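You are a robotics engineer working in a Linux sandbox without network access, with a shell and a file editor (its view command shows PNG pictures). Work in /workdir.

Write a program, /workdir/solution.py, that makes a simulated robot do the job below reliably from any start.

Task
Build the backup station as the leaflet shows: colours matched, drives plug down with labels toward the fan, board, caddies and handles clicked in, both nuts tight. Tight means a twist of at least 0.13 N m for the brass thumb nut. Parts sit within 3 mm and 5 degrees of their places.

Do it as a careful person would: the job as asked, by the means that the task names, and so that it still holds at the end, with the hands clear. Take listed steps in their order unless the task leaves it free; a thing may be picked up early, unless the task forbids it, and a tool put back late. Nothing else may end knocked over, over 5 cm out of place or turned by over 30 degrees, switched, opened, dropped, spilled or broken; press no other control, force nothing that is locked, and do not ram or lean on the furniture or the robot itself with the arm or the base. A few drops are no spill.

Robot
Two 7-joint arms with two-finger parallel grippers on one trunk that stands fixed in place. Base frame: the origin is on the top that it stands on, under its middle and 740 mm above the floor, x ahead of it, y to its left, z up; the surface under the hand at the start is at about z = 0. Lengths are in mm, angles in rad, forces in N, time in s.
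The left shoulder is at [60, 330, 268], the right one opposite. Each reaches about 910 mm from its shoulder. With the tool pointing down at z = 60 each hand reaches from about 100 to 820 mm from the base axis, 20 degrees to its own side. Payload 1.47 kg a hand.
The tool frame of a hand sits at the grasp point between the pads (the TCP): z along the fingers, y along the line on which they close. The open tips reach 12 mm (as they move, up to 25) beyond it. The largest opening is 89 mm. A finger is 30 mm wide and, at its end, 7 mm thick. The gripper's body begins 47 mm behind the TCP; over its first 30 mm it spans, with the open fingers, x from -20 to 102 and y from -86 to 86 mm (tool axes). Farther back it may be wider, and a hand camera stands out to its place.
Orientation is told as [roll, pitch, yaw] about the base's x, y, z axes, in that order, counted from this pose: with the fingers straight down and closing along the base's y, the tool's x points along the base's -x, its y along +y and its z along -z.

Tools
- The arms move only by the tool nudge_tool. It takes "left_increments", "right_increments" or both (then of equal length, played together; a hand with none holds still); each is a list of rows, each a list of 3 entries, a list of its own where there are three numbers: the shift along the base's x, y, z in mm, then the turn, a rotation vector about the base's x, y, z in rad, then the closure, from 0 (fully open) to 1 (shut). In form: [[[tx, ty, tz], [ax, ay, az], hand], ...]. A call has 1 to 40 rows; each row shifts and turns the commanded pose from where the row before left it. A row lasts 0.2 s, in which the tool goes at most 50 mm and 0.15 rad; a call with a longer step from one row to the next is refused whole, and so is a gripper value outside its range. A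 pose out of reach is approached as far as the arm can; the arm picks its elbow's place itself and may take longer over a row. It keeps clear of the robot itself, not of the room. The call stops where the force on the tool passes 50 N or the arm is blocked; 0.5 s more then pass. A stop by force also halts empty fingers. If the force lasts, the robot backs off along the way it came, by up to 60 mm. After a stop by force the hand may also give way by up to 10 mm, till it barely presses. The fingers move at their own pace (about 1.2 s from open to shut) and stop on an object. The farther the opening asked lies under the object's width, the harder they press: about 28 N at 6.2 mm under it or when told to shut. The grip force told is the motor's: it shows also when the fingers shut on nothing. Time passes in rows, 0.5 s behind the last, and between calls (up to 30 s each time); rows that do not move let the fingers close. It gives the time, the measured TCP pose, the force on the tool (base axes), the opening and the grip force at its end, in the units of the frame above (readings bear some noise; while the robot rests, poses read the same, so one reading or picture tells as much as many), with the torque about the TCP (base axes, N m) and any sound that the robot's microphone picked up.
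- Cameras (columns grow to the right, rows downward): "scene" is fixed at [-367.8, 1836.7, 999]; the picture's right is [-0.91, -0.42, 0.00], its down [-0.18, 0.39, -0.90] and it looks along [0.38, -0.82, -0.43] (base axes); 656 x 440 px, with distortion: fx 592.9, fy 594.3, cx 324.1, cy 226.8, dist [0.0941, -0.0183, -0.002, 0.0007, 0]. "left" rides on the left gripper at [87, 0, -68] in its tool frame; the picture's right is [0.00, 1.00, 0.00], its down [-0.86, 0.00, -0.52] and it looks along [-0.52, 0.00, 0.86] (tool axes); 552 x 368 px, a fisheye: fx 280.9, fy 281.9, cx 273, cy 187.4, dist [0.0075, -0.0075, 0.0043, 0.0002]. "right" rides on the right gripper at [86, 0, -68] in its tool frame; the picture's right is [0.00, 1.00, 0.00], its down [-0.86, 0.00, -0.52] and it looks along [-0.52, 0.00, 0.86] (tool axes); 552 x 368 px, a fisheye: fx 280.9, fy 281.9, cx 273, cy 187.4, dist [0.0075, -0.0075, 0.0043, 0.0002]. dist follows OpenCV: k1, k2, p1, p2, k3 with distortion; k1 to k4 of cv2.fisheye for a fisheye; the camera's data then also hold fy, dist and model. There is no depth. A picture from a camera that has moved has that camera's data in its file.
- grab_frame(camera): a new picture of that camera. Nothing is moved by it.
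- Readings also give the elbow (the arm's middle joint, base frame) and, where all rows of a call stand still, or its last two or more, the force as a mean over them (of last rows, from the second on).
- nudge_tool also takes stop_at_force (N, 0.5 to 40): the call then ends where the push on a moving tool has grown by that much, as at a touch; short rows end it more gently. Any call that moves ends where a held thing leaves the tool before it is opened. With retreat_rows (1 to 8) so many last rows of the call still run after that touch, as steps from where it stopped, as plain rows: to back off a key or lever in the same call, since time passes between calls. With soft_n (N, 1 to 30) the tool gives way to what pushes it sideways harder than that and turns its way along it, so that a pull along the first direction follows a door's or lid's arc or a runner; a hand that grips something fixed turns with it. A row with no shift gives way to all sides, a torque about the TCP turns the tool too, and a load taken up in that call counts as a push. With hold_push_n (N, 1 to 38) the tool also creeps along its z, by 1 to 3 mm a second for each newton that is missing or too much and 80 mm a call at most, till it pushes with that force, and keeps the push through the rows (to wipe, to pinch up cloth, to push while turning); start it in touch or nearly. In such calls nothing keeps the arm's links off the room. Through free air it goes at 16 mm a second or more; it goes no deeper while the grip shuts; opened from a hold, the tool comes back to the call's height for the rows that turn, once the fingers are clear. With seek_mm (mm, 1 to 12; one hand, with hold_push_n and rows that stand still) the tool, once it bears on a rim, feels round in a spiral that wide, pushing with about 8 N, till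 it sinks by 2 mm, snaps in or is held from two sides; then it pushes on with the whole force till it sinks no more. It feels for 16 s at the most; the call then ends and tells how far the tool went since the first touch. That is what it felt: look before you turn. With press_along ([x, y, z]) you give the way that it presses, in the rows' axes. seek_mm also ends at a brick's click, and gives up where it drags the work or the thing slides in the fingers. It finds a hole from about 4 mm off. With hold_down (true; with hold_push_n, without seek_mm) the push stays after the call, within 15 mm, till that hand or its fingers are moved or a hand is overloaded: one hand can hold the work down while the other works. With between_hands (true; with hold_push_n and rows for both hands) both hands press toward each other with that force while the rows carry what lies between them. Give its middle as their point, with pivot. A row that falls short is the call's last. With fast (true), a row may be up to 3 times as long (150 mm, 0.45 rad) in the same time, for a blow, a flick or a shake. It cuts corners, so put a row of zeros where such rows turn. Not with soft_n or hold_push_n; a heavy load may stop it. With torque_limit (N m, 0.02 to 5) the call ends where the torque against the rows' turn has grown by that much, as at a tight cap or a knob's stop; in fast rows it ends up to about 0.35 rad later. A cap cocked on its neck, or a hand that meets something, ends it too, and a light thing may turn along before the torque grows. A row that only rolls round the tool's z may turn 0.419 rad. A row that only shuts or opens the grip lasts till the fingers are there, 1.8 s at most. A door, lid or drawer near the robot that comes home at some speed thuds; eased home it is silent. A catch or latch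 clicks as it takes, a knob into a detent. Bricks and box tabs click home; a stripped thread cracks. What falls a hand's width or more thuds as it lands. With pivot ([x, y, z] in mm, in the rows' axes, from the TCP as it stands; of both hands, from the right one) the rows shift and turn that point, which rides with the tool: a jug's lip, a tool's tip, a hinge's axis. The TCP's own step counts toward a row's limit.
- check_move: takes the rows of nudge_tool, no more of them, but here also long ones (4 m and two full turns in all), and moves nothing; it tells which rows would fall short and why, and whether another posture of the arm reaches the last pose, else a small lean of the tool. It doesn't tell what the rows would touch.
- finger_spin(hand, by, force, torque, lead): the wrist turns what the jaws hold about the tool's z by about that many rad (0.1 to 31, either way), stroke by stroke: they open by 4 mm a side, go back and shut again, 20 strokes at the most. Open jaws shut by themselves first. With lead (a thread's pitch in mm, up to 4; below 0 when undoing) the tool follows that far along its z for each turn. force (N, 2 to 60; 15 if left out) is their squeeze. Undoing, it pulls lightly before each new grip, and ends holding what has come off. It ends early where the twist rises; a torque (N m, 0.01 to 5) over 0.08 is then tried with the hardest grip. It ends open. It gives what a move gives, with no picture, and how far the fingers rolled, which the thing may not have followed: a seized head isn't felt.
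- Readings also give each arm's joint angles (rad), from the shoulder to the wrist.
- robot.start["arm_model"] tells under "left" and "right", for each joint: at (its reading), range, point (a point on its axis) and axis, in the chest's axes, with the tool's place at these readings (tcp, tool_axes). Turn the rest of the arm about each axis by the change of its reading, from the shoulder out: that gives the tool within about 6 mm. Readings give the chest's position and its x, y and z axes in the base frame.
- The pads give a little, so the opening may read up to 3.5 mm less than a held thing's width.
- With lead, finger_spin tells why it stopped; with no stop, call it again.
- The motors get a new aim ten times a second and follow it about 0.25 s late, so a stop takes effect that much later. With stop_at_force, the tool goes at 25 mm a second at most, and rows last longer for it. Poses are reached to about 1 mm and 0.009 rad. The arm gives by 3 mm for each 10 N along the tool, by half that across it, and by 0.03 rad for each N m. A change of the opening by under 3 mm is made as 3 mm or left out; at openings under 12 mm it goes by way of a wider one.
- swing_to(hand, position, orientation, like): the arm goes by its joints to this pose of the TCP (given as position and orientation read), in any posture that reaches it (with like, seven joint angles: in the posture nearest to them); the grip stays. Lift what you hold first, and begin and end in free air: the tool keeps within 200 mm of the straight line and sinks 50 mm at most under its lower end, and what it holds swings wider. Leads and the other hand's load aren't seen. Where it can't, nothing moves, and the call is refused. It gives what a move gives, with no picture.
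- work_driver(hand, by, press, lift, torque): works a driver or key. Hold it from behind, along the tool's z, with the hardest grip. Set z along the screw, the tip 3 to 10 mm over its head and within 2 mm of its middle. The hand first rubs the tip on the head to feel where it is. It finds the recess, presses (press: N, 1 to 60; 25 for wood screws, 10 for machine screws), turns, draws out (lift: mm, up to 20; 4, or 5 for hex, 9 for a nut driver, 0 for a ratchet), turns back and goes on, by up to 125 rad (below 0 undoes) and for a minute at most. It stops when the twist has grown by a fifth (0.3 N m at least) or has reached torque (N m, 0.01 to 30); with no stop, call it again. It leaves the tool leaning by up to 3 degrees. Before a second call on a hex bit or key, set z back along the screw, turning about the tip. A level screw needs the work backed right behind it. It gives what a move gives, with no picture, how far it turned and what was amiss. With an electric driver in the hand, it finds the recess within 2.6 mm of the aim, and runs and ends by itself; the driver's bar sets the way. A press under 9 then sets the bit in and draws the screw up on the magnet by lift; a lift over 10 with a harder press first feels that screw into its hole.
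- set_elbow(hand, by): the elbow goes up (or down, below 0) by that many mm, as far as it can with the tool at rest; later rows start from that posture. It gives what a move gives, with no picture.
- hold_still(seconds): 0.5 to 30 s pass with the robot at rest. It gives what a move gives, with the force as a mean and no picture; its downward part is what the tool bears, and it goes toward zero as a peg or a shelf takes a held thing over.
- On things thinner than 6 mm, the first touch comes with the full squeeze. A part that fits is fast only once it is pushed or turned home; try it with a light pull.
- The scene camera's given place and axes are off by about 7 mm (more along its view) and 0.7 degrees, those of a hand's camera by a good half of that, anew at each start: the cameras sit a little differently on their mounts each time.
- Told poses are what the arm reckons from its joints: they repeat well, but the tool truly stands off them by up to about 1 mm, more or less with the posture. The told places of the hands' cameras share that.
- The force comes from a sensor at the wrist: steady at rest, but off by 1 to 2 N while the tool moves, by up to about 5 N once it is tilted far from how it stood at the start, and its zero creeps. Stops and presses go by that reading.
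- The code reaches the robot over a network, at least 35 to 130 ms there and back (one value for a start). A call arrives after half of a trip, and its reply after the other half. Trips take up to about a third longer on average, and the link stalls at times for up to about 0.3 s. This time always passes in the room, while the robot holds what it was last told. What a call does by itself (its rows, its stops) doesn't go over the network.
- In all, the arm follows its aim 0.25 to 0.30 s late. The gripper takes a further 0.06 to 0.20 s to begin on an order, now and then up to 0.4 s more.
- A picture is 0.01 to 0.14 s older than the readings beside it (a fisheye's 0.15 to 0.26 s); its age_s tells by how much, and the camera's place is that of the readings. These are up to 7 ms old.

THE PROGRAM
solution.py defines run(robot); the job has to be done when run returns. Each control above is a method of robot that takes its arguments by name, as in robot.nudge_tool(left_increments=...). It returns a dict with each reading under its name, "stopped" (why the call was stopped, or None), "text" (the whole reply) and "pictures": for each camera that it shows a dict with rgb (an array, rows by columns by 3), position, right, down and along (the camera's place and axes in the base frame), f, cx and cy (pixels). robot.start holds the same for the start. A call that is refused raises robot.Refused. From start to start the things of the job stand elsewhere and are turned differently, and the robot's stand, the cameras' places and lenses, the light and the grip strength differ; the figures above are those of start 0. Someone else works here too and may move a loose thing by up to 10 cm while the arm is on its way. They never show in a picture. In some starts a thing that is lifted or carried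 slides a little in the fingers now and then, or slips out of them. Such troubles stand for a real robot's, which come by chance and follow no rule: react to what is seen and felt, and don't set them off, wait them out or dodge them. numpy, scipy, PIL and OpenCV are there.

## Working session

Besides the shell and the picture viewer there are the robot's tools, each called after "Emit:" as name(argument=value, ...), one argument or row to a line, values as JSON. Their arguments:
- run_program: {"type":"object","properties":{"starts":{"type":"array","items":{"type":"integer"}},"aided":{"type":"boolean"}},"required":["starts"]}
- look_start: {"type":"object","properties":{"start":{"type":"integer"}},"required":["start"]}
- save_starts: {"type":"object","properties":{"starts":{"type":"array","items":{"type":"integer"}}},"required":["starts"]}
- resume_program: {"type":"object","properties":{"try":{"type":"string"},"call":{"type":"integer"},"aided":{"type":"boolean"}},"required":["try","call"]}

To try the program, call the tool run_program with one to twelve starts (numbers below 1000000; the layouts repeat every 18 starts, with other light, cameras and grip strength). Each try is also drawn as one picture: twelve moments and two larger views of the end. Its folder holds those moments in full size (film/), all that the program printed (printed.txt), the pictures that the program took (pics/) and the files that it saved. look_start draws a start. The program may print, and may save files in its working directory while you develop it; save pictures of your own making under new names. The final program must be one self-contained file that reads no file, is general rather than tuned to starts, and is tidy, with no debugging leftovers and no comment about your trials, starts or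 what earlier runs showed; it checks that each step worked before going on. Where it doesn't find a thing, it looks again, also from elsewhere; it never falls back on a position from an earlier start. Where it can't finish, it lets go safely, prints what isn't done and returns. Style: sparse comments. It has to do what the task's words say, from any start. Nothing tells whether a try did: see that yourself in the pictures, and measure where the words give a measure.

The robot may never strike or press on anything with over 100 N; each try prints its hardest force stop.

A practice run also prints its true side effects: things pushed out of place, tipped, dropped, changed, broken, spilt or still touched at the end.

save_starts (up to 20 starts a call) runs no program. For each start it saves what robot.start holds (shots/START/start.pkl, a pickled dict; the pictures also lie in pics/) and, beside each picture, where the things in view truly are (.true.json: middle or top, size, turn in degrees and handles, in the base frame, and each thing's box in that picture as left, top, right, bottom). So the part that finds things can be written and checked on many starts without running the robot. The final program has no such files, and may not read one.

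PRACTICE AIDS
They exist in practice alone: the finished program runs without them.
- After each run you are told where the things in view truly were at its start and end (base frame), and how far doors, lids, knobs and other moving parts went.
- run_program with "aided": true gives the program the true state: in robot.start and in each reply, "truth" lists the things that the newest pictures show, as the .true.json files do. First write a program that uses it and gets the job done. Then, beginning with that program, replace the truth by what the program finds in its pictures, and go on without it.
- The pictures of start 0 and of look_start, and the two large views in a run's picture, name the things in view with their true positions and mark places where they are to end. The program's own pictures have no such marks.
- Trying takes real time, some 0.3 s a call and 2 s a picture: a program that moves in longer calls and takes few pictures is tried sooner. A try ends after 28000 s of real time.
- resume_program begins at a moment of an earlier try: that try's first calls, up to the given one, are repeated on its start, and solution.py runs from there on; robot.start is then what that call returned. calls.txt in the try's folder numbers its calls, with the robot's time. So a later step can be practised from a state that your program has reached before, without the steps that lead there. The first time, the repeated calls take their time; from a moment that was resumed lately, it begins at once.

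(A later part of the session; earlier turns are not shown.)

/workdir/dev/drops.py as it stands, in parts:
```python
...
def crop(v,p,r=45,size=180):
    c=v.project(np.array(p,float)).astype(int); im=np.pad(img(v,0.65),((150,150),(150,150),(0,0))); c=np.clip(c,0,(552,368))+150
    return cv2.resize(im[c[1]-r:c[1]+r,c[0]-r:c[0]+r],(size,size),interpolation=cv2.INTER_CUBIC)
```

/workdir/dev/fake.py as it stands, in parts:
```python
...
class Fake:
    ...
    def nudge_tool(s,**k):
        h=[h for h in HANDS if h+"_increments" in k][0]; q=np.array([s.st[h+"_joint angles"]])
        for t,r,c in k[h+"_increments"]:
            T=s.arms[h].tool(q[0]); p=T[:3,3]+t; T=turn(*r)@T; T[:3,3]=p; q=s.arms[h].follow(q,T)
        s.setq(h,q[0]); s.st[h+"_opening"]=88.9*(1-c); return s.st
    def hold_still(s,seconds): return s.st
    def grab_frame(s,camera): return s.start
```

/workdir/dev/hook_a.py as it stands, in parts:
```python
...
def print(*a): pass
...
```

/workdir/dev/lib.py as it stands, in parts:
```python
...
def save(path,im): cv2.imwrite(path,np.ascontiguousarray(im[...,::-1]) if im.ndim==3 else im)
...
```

View /workdir/runs/040_start227/film.png

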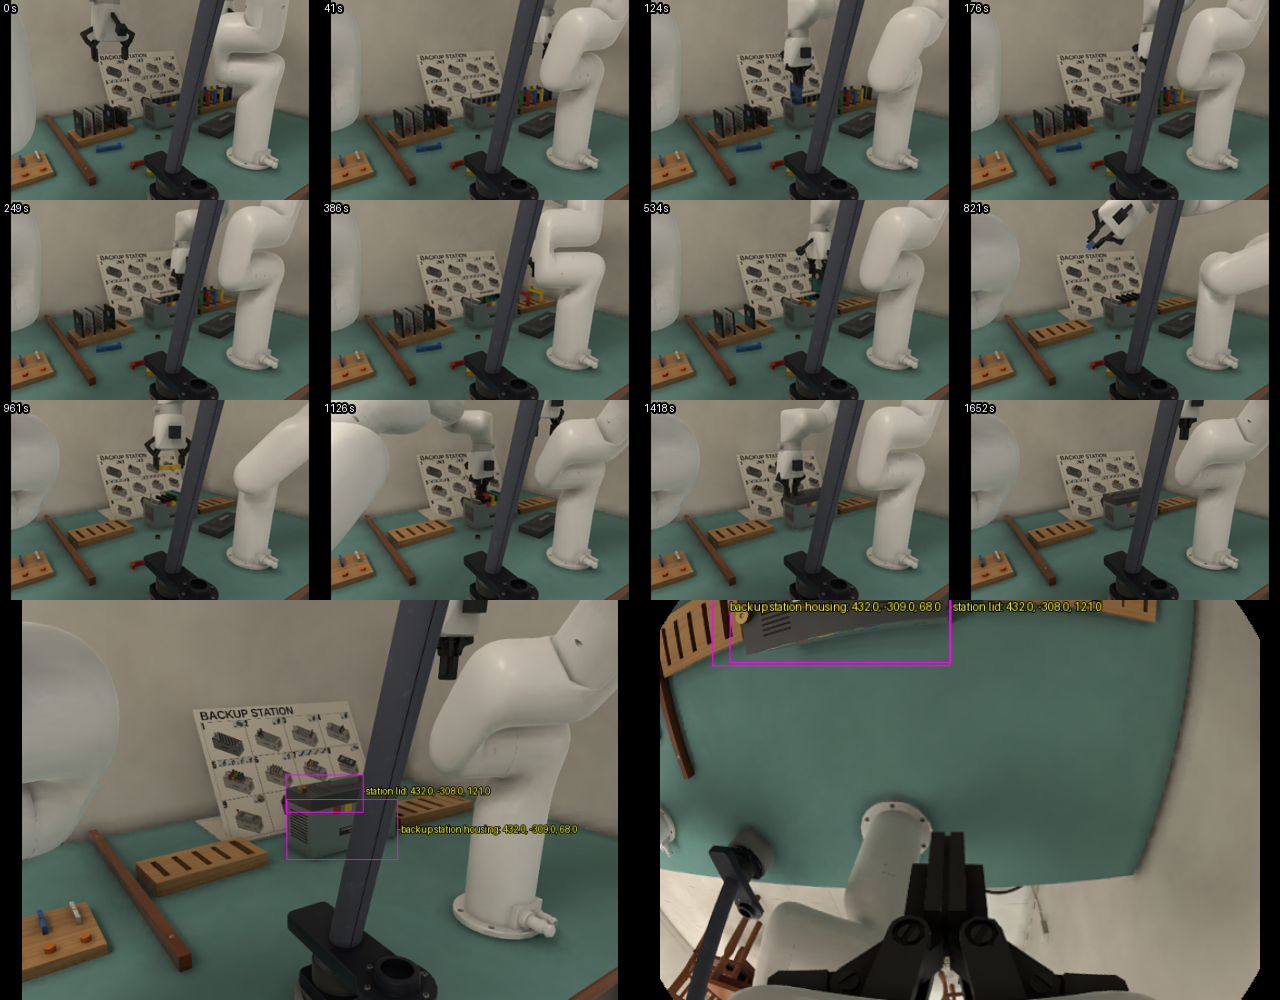

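```bash
cd /workdir && cmp solution.py dev/final_040.py && echo same && wc solution.py && ls runs | tail -15 && ls runs/040_start227 runs/040_start227/film && cat runs/040_start227/printed.txt | tail -40
```

```text
same
  2064  12867 103714 solution.py
038_start164
039_start164
040_start224
040_start226
040_start227
040_start228
040_start230
040_start232
040_start233
040_start235
040_start237
040_start238
040_start241
040_start243
x214
runs/040_start227:
calls.txt
film
film.png
pics
printed.txt
solution.py

runs/040_start227/film:
00_0s.png
01_41s.png
02_124s.png
03_176s.png
04_249s.png
05_386s.png
06_534s.png
07_821s.png
08_961s.png
09_1126s.png
10_1418s.png
11_1652s.png
board: done
dust filter: done
fan: done
blue caddy: done
green caddy: done
yellow caddy: done
red caddy: done
drive in the blue caddy: done
drive in the green caddy: done
drive in the yellow caddy: done
drive in the red caddy: done
blue handle: done
green handle: done
yellow handle: done
red handle: done
lid: done
nut at the board end: done
nut at the fan end: done
```

```bash
cd /workdir && ls runs/040_start227/pics | grep png | tail -12; tail -40 runs/040_start227/calls.txt | cut -c1-330
```

```text
843_right.png
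847_right.png
870_right.png
873_right.png
884_right.png
888_right.png
891_right.png
921_right.png
924_right.png
935_right.png
938_right.png
941_right.png
866 1447.8 s grab_frame
867 1449.3 s nudge_tool
868 1450.7 s nudge_tool
869 1451.5 s nudge_tool
870 1452.2 s nudge_tool
871 1453.0 s nudge_tool
872 1453.8 s nudge_tool
873 1455.2 s nudge_tool
874 1457.4 s nudge_tool
875 1462.6 s swing_to
876 1463.7 s hold_still
877 1463.7 s grab_frame
878 1464.7 s nudge_tool
879 1465.7 s hold_still
880 1465.7 s grab_frame
881 1466.8 s nudge_tool
882 1467.8 s hold_still
883 1467.9 s grab_frame
884 1469.2 s nudge_tool
885 1471.7 s nudge_tool
886 1477.2 s nudge_tool
887 1478.2 s hold_still
888 1479.2 s nudge_tool
889 1483.0 s nudge_tool
890 1484.2 s nudge_tool
891 1485.4 s nudge_tool
892 1486.9 s nudge_tool
893 1547.2 s finger_spin
894 1608.2 s finger_spin
895 1638.1 s finger_spin
896 1639.4 s nudge_tool
897 1640.4 s nudge_tool
898 1641.8 s nudge_tool
899 1643.0 s swing_to
900 1644.0 s nudge_tool
901 1645.7 s nudge_tool
902 1646.7 s nudge_tool
903 1647.5 s nudge_tool
904 1649.5 s hold_still
905 1652.1 s swing_to
```

```bash
cd /workdir && python3 -c "
from PIL import Image
import glob
fs=sorted(glob.glob('runs/040_start227/pics/*.png'))[-6:]
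im=Image.new('RGB',(552*3,368*3))
for i,f in enumerate(fs): im.paste(Image.open(f).convert('RGB'),(552*(i%3),368*(i//3)))
e=Image.open('runs/040_start227/film/11_1652s.png').convert('RGB'); print(e.size)
w,h=e.size
im.paste(e.crop((int(w*.40),int(h*.36),int(w*.72),int(h*.68))).resize((552,368),Image.LANCZOS),(0,736))
im.save('/tmp/v227.png')
"; grep -n "finger_spin" solution.py
```

```text
(640, 400)
1926:            stopped = rig.call("finger_spin", hand=hand, by=25, lead=PITCH, torque=TIGHT) or ""
```

View /tmp/v227.png

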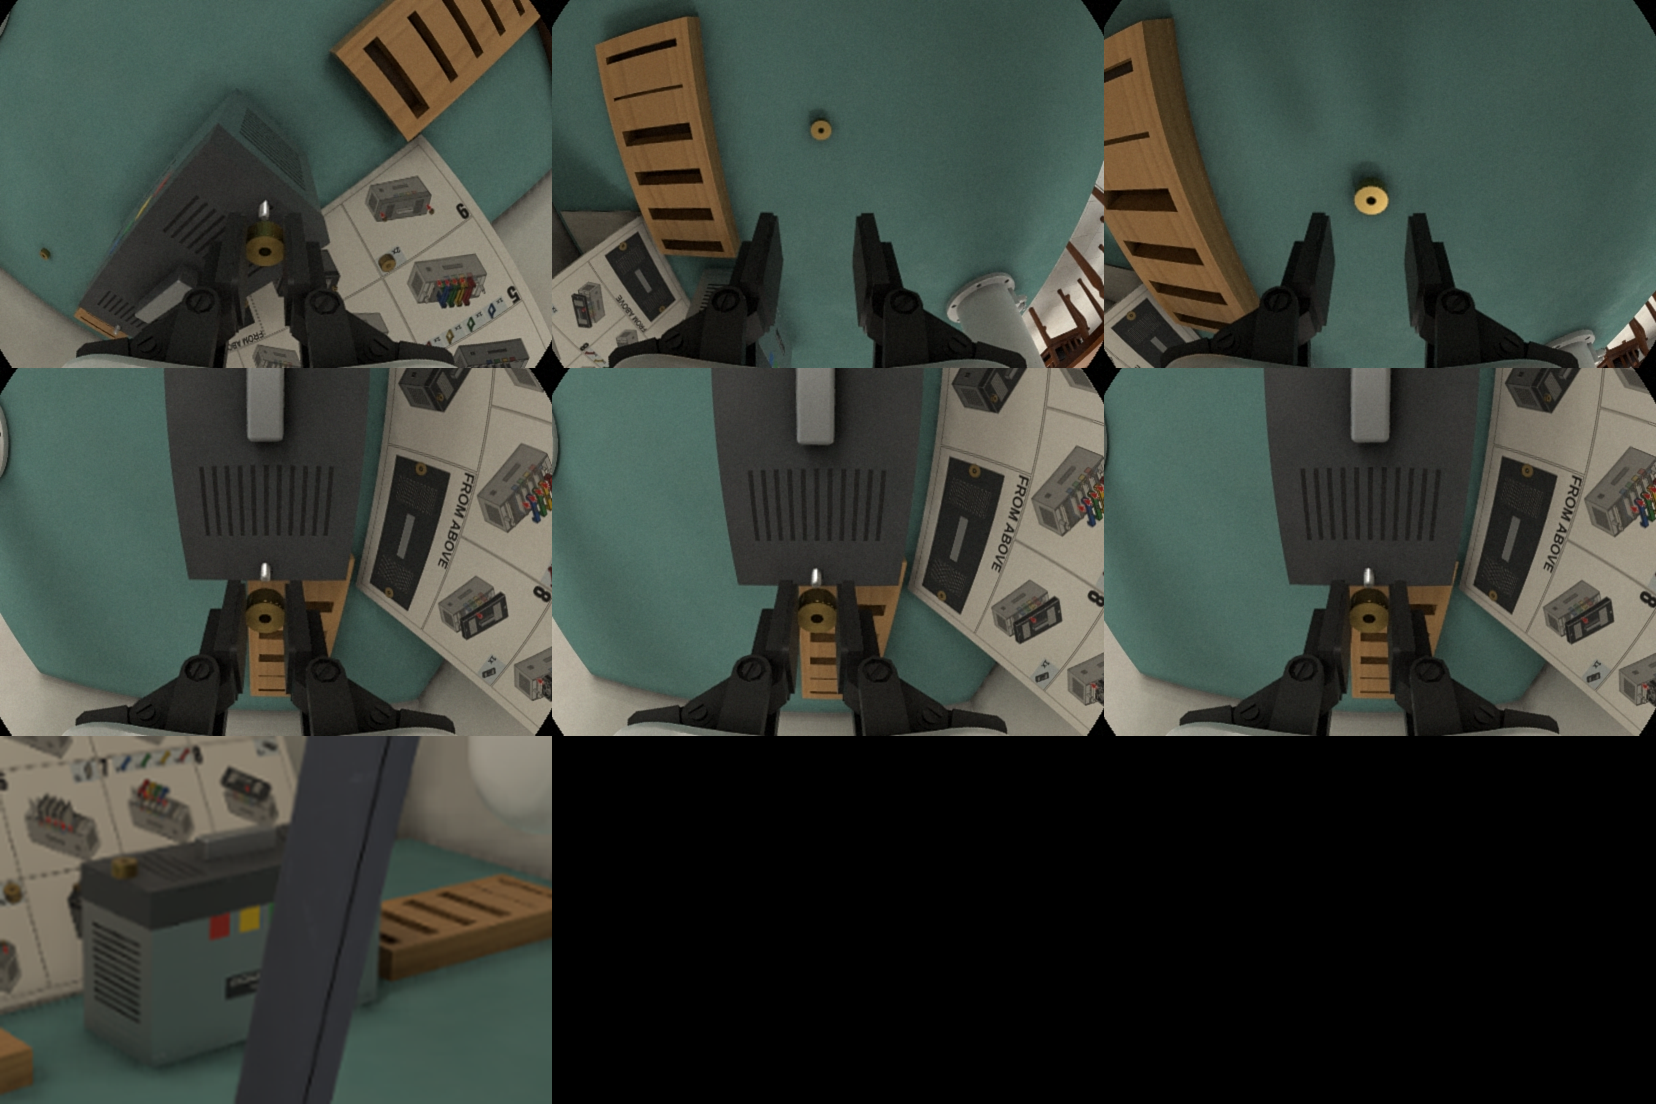

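```bash
cd /workdir && grep -n "^TIGHT\|^PITCH" solution.py; sed -n 1905,1960p solution.py; cmp solution.py dev/final_040.py && cat > solution.py <<'EOF'
from PIL import Image


def run(robot):
    print(robot.start["text"])
    robot.nudge_tool(right_increments=[[[0, 0, 25], [0, 0, 0], 0.3]] * 3)
    robot.hold_still(seconds=1.0)
    reply = robot.grab_frame(camera="right")
    Image.fromarray(reply["pictures"]["right"]["rgb"]).save("second_nut.png")
    print(reply.get("truth"))
EOF
```

```text
1432:PITCH, FIRST_TURN, TIGHT = 1.0, 4.8, 0.2
            rig.bear(hand, -4)
            if rig.height(hand) < before + 0.7 or rig.move(hand, shift(z=6) @ rig.tool(hand), 0.6, stop_at_force=3):
                rig.bear(hand, 0)
                return
            rig.nudge(hand, [-roll] * 16)
        raise Trouble("its thread does not catch")

    def tighten(self, step, hand):
        rig = self.rig
        if rig.tips(hand) > step.mouth:
            grasp = Grasp(0, 5, 17.5)
            seat = self.best_seat(step, hand, grasp.pose, grasp.opening)[1]
            path = self.seat_path(NUT, grasp.pose, seat)
            rig.grip(hand, grasp.opening)
            rig.reach(hand, path, skip=HOUSING_PARTS)
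            rig.go(hand, path[2], 4, stop_at_force=5)
            if abs(rig.grip(hand, 0) - grasp.width) > 3.5:
                rig.grip(hand, grasp.opening)
                self.placed_by = None
                raise Trouble("it is not on its stud")
        for _ in range(5):
            stopped = rig.call("finger_spin", hand=hand, by=25, lead=PITCH, torque=TIGHT) or ""
            if stopped:
                break
        rig.grip(hand, 30)
        rig.rise(hand)
        if "torque" not in stopped:
            raise Trouble("it did not come tight")

    def press_home(self, step, hand):
        """Presses on a part with shut fingers and checks by touch that it stands at its right height."""
        rig, kind = self.rig, step.kind
        home = self.bench.housing @ step.seats[0]
        top = home[2, 3] + (79.5 if kind.shape is CADDY_SHAPE else kind.high[2])
        tools = [home @ turn(z=yaw) @ TOOL_DOWN for yaw in (FACES if kind is FAN else EDGES)]
        paths = [[above(tool, 0), above(tool, 0, top)] for tool in tools]
        path = min(paths, key=lambda path: rig.plan(hand, path, 0, HOUSING_PARTS)[0])
        rig.grip(hand, 0)
        rig.reach(hand, path, skip=HOUSING_PARTS)
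        rig.zero(hand)
        if not rig.sink(hand, rig.tips(hand) - top - 6, 5, 3):
            rig.sink(hand, 12, 1.5, 3)
        for push in (13, 25, 35, 44):
            if push <= step.push and (push < 30 or rig.tips(hand) < top + 5) and "snap" not in rig.heard:
                rig.press(hand, push, top - 4)
        rig.bear(hand, 3)
        proud = rig.tips(hand) - top
        rig.rise(hand)
        if abs(proud) > 3 + step.clicks or step.clicks and "snap" not in rig.heard:
            self.bench.astray = True
            raise Trouble("it does not go home")

    def recover(self):
        """Brings the hands back into free air after a trouble, and notes where a part was lost."""
        rig, held = self.rig, self.held
        rig.call("hold_still", seconds=1.5)
```

Emit:
resume_program(
  try="040_start227",
  call=898,
  aided=true,
)

```text
start 227: the program ran to its end; ended at 1645 s after 3 calls; force stops 0; side effects: none; picture: runs/041_start227/film.png
truly, at the start (base frame, mm): backup station housing middle [433.0, -309.0, 68.0], turned -86.0 degrees; backup drive middle [442.0, 70.0, 56.0], turned -85.0 degrees; backup drive middle [446.0, 32.0, 56.0], turned 95.0 degrees; backup drive middle [449.0, -6.0, 56.0], turned 95.0 degrees; backup drive middle [453.0, -43.0, 56.0], turned -85.0 degrees; case fan middle [457.0, -87.0, 46.0], turned -85.0 degrees; dust filter middle [483.0, -695.0, 55.0], turned -88.0 degrees; station lid middle [269.0, -451.0, 21.0], turned 105.0 degrees; red caddy middle [477.0, -526.0, 52.0], turned -88.0 degrees; red caddy handle middle [190.0, -42.0, 8.0], turned -10.0 degrees; yellow caddy middle [480.0, -616.0, 52.0], turned -88.0 degrees; yellow caddy handle middle [128.0, -60.0, 8.0],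 turned 151.0 degrees; green caddy middle [476.0, -481.0, 52.0], turned -88.0 degrees; green caddy handle middle [286.0, -247.0, 8.0], turned -96.0 degrees; blue caddy middle [479.0, -571.0, 52.0], turned -88.0 degrees; blue caddy handle middle [333.0, 10.0, 8.0], turned 167.0 degrees
truly, at the end (base frame, mm): backup station housing middle [432.0, -309.0, 68.0], turned -87.0 degrees; backup drive middle [433.0, -313.0, 64.0], turned -87.0 degrees; backup drive middle [428.0, -257.0, 64.0], turned -86.0 degrees; backup drive middle [434.0, -341.0, 64.0], turned -87.0 degrees; backup drive middle [431.0, -285.0, 64.0], turned -87.0 degrees; case fan middle [435.0, -370.0, 64.0], turned 94.0 degrees; dust filter middle [437.0, -393.0, 59.0], turned 93.0 degrees; station lid middle [432.0, -308.0, 121.0], turned 93.0 degrees; red caddy middle [429.0, -257.0, 56.0], turned 93.0 degrees; red caddy handle middle [429.0, -257.0, 112.0], turned -86.0 degrees; yellow caddy middle [430.0, -285.0, 56.0], turned -87.0 degrees; yellow caddy handle middle [430.0, -285.0, 112.0], turned 94.0 degrees; green caddy middle [432.0, -313.0, 56.0], turned -87.0 degrees; green caddy handle middle [432.0, -313.0, 112.0], turned 93.0 degrees; blue caddy middle [434.0, -341.0, 56.0], turned 93.0 degrees; blue caddy handle middle [434.0, -341.0, 112.0], turned -87.0 degrees
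8, 0.939, 1.475]
right_elbow: [62.0, -274.8, 561.0]
right joints allow a turn about the tool's z of: [2.094, -4.712]
chest position: [0.1, 0.0, 268.1]
chest axes: [[1.0, 0.0, 0.0], [0.0, 1.0, 0.0], [0.0, 0.0, 1.0]]
[{'name': 'backup station housing', 'centre': [432.0, -309.0, 68.0], 'size': [224.0, 90.0, 135.0], 'yaw': -87.0, 'tilt': 0, 'foot_top_z': [0.0, 135.0]}, {'name': 'backup drive', 'centre': [433.0, -313.0, 64.0], 'size': [10.0, 70.0, 100.0], 'yaw': -87.0, 'tilt': 0, 'foot_top_z': [14.0, 114.0]}, {'name': 'backup drive', 'centre': [428.0, -257.0, 64.0], 'size': [10.0, 70.0, 100.0], 'yaw': -86.0, 'tilt': 0, 'foot_top_z': [14.0, 114.0]}, {'name': 'backup drive', 'centre': [434.0, -341.0, 64.0], 'size': [10.0, 70.0, 100.0], 'yaw': -87.0, 'tilt': 0, 'foot_top_z': [14.0, 114.0]}, {'name': 'backup drive', 'centre': [431.0, -285.0, 64.0], 'size': [10.0, 70.0, 100.0], 'yaw': -87.0, 'tilt': 0, 'foot_top_z': [14.0, 114.0]}, {'name': 'case fan', 'centre': [435.0, -370.0, 64.0], 'size': [15.0, 79.0, 79.0], 'yaw': 94.0, 'tilt': 0, 'foot_top_z': [24.0, 103.0]}, {'name': 'dust filter', 'centre': [437.0, -393.0, 59.0], 'size': [6.0, 79.0, 98.0], 'yaw': 93.0, 'tilt': 0, 'foot_top_z': [10.0, 108.0]}, {'name': 'station lid', 'centre': [432.0, -308.0, 121.0], 'size': [224.0, 90.0, 42.0], 'yaw': 93.0, 'tilt': 0, 'foot_top_z': [100.0, 142.0]}, {'name': 'red caddy', 'centre': [429.0, -257.0, 56.0], 'size': [15.0, 79.0, 92.0], 'yaw': 93.0, 'tilt': 0, 'foot_top_z': [10.0, 102.0]}, {'name': 'red caddy handle', 'centre': [429.0, -257.0, 112.0], 'size': [15.0, 79.0, 20.0], 'yaw': -86.0, 'tilt': 0, 'foot_top_z': [102.0, 122.0]}, {'name': 'yellow caddy', 'centre': [430.0, -285.0, 56.0], 'size': [15.0, 79.0, 92.0], 'yaw': -87.0, 'tilt': 0, 'foot_top_z': [10.0, 102.0]}, {'name': 'yellow caddy handle',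 'centre': [430.0, -285.0, 112.0], 'size': [15.0, 79.0, 20.0], 'yaw': 94.0, 'tilt': 0, 'foot_top_z': [102.0, 122.0]}, {'name': 'green caddy', 'centre': [432.0, -313.0, 56.0], 'size': [15.0, 79.0, 92.0], 'yaw': -87.0, 'tilt': 0, 'foot_top_z': [10.0, 102.0]}, {'name': 'green caddy handle', 'centre': [432.0, -313.0, 112.0], 'size': [15.0, 79.0, 20.0], 'yaw': 93.0, 'tilt': 0, 'foot_top_z': [102.0, 122.0]}, {'name': 'blue caddy', 'centre': [434.0, -341.0, 56.0], 'size': [15.0, 79.0, 92.0], 'yaw': 93.0, 'tilt': 0, 'foot_top_z': [10.0, 102.0]}, {'name': 'blue caddy handle', 'centre': [434.0, -341.0, 112.0], 'size': [15.0, 79.0, 20.0], 'yaw': -87.0, 'tilt': 0, 'foot_top_z': [102.0, 122.0]}]
```

```bash
cd /workdir && cp dev/final_040.py solution.py && cmp solution.py runs/040_start227/solution.py && echo restored && python3 -m py_compile solution.py && ls runs/041_start227 && head -22 runs/041_start227/printed.txt | cut -c1-200
```

```text
restored
calls.txt
film
film.png
pics
printed.txt
second_nut.png
solution.py
t: 1641.8
left_position: [289.8, 429.4, 360.2]
left_orientation: [0.002, 0.003, -3.138]
left_contact_force: [0.0, -0.5, -0.4]
left_mean force: [-0.1, -0.41, -0.38]
left_moment: [0.05, -0.01, 0.0]
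left_opening: 0.0
left_finger_force: 22.7
left_joint angles: [-0.394, -0.766, -0.009, 2.297, -0.003, 1.609, -0.398]
left_elbow: [-92.9, 267.0, 516.0]
right_position: [437.8, -412.9, 175.3]
right_orientation: [-0.009, -0.017, 1.248]
right_contact_force: [0.5, 0.1, 0.2]
right_mean force: [0.56, 0.27, 0.45]
right_moment: [-0.01, 0.08, 0.01]
right_opening: 0.0
right_finger_force: 22.4
right_joint angles: [-0.949, -0.284, 0.698, 2.428, 0.248, 0.939, 1.475]
right_elbow: [62.0, -274.8, 561.0]
right joints allow a turn about the tool's z of: [2.094, -4.712]
chest position: [0.1, 0.0, 268.1]
chest axes: [[1.0, 0.0, 0.0], [0.0, 1.0, 0.0], [0.0, 0.0, 1.0]]
```

View /workdir/runs/041_start227/second_nut.png

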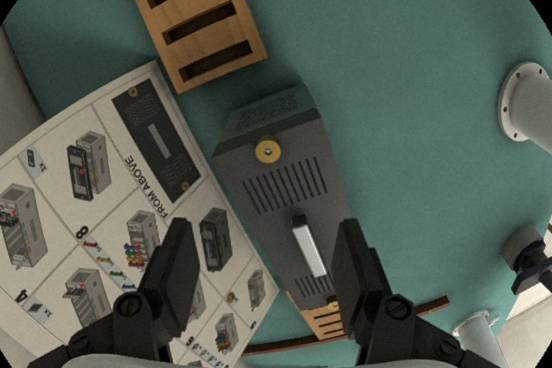

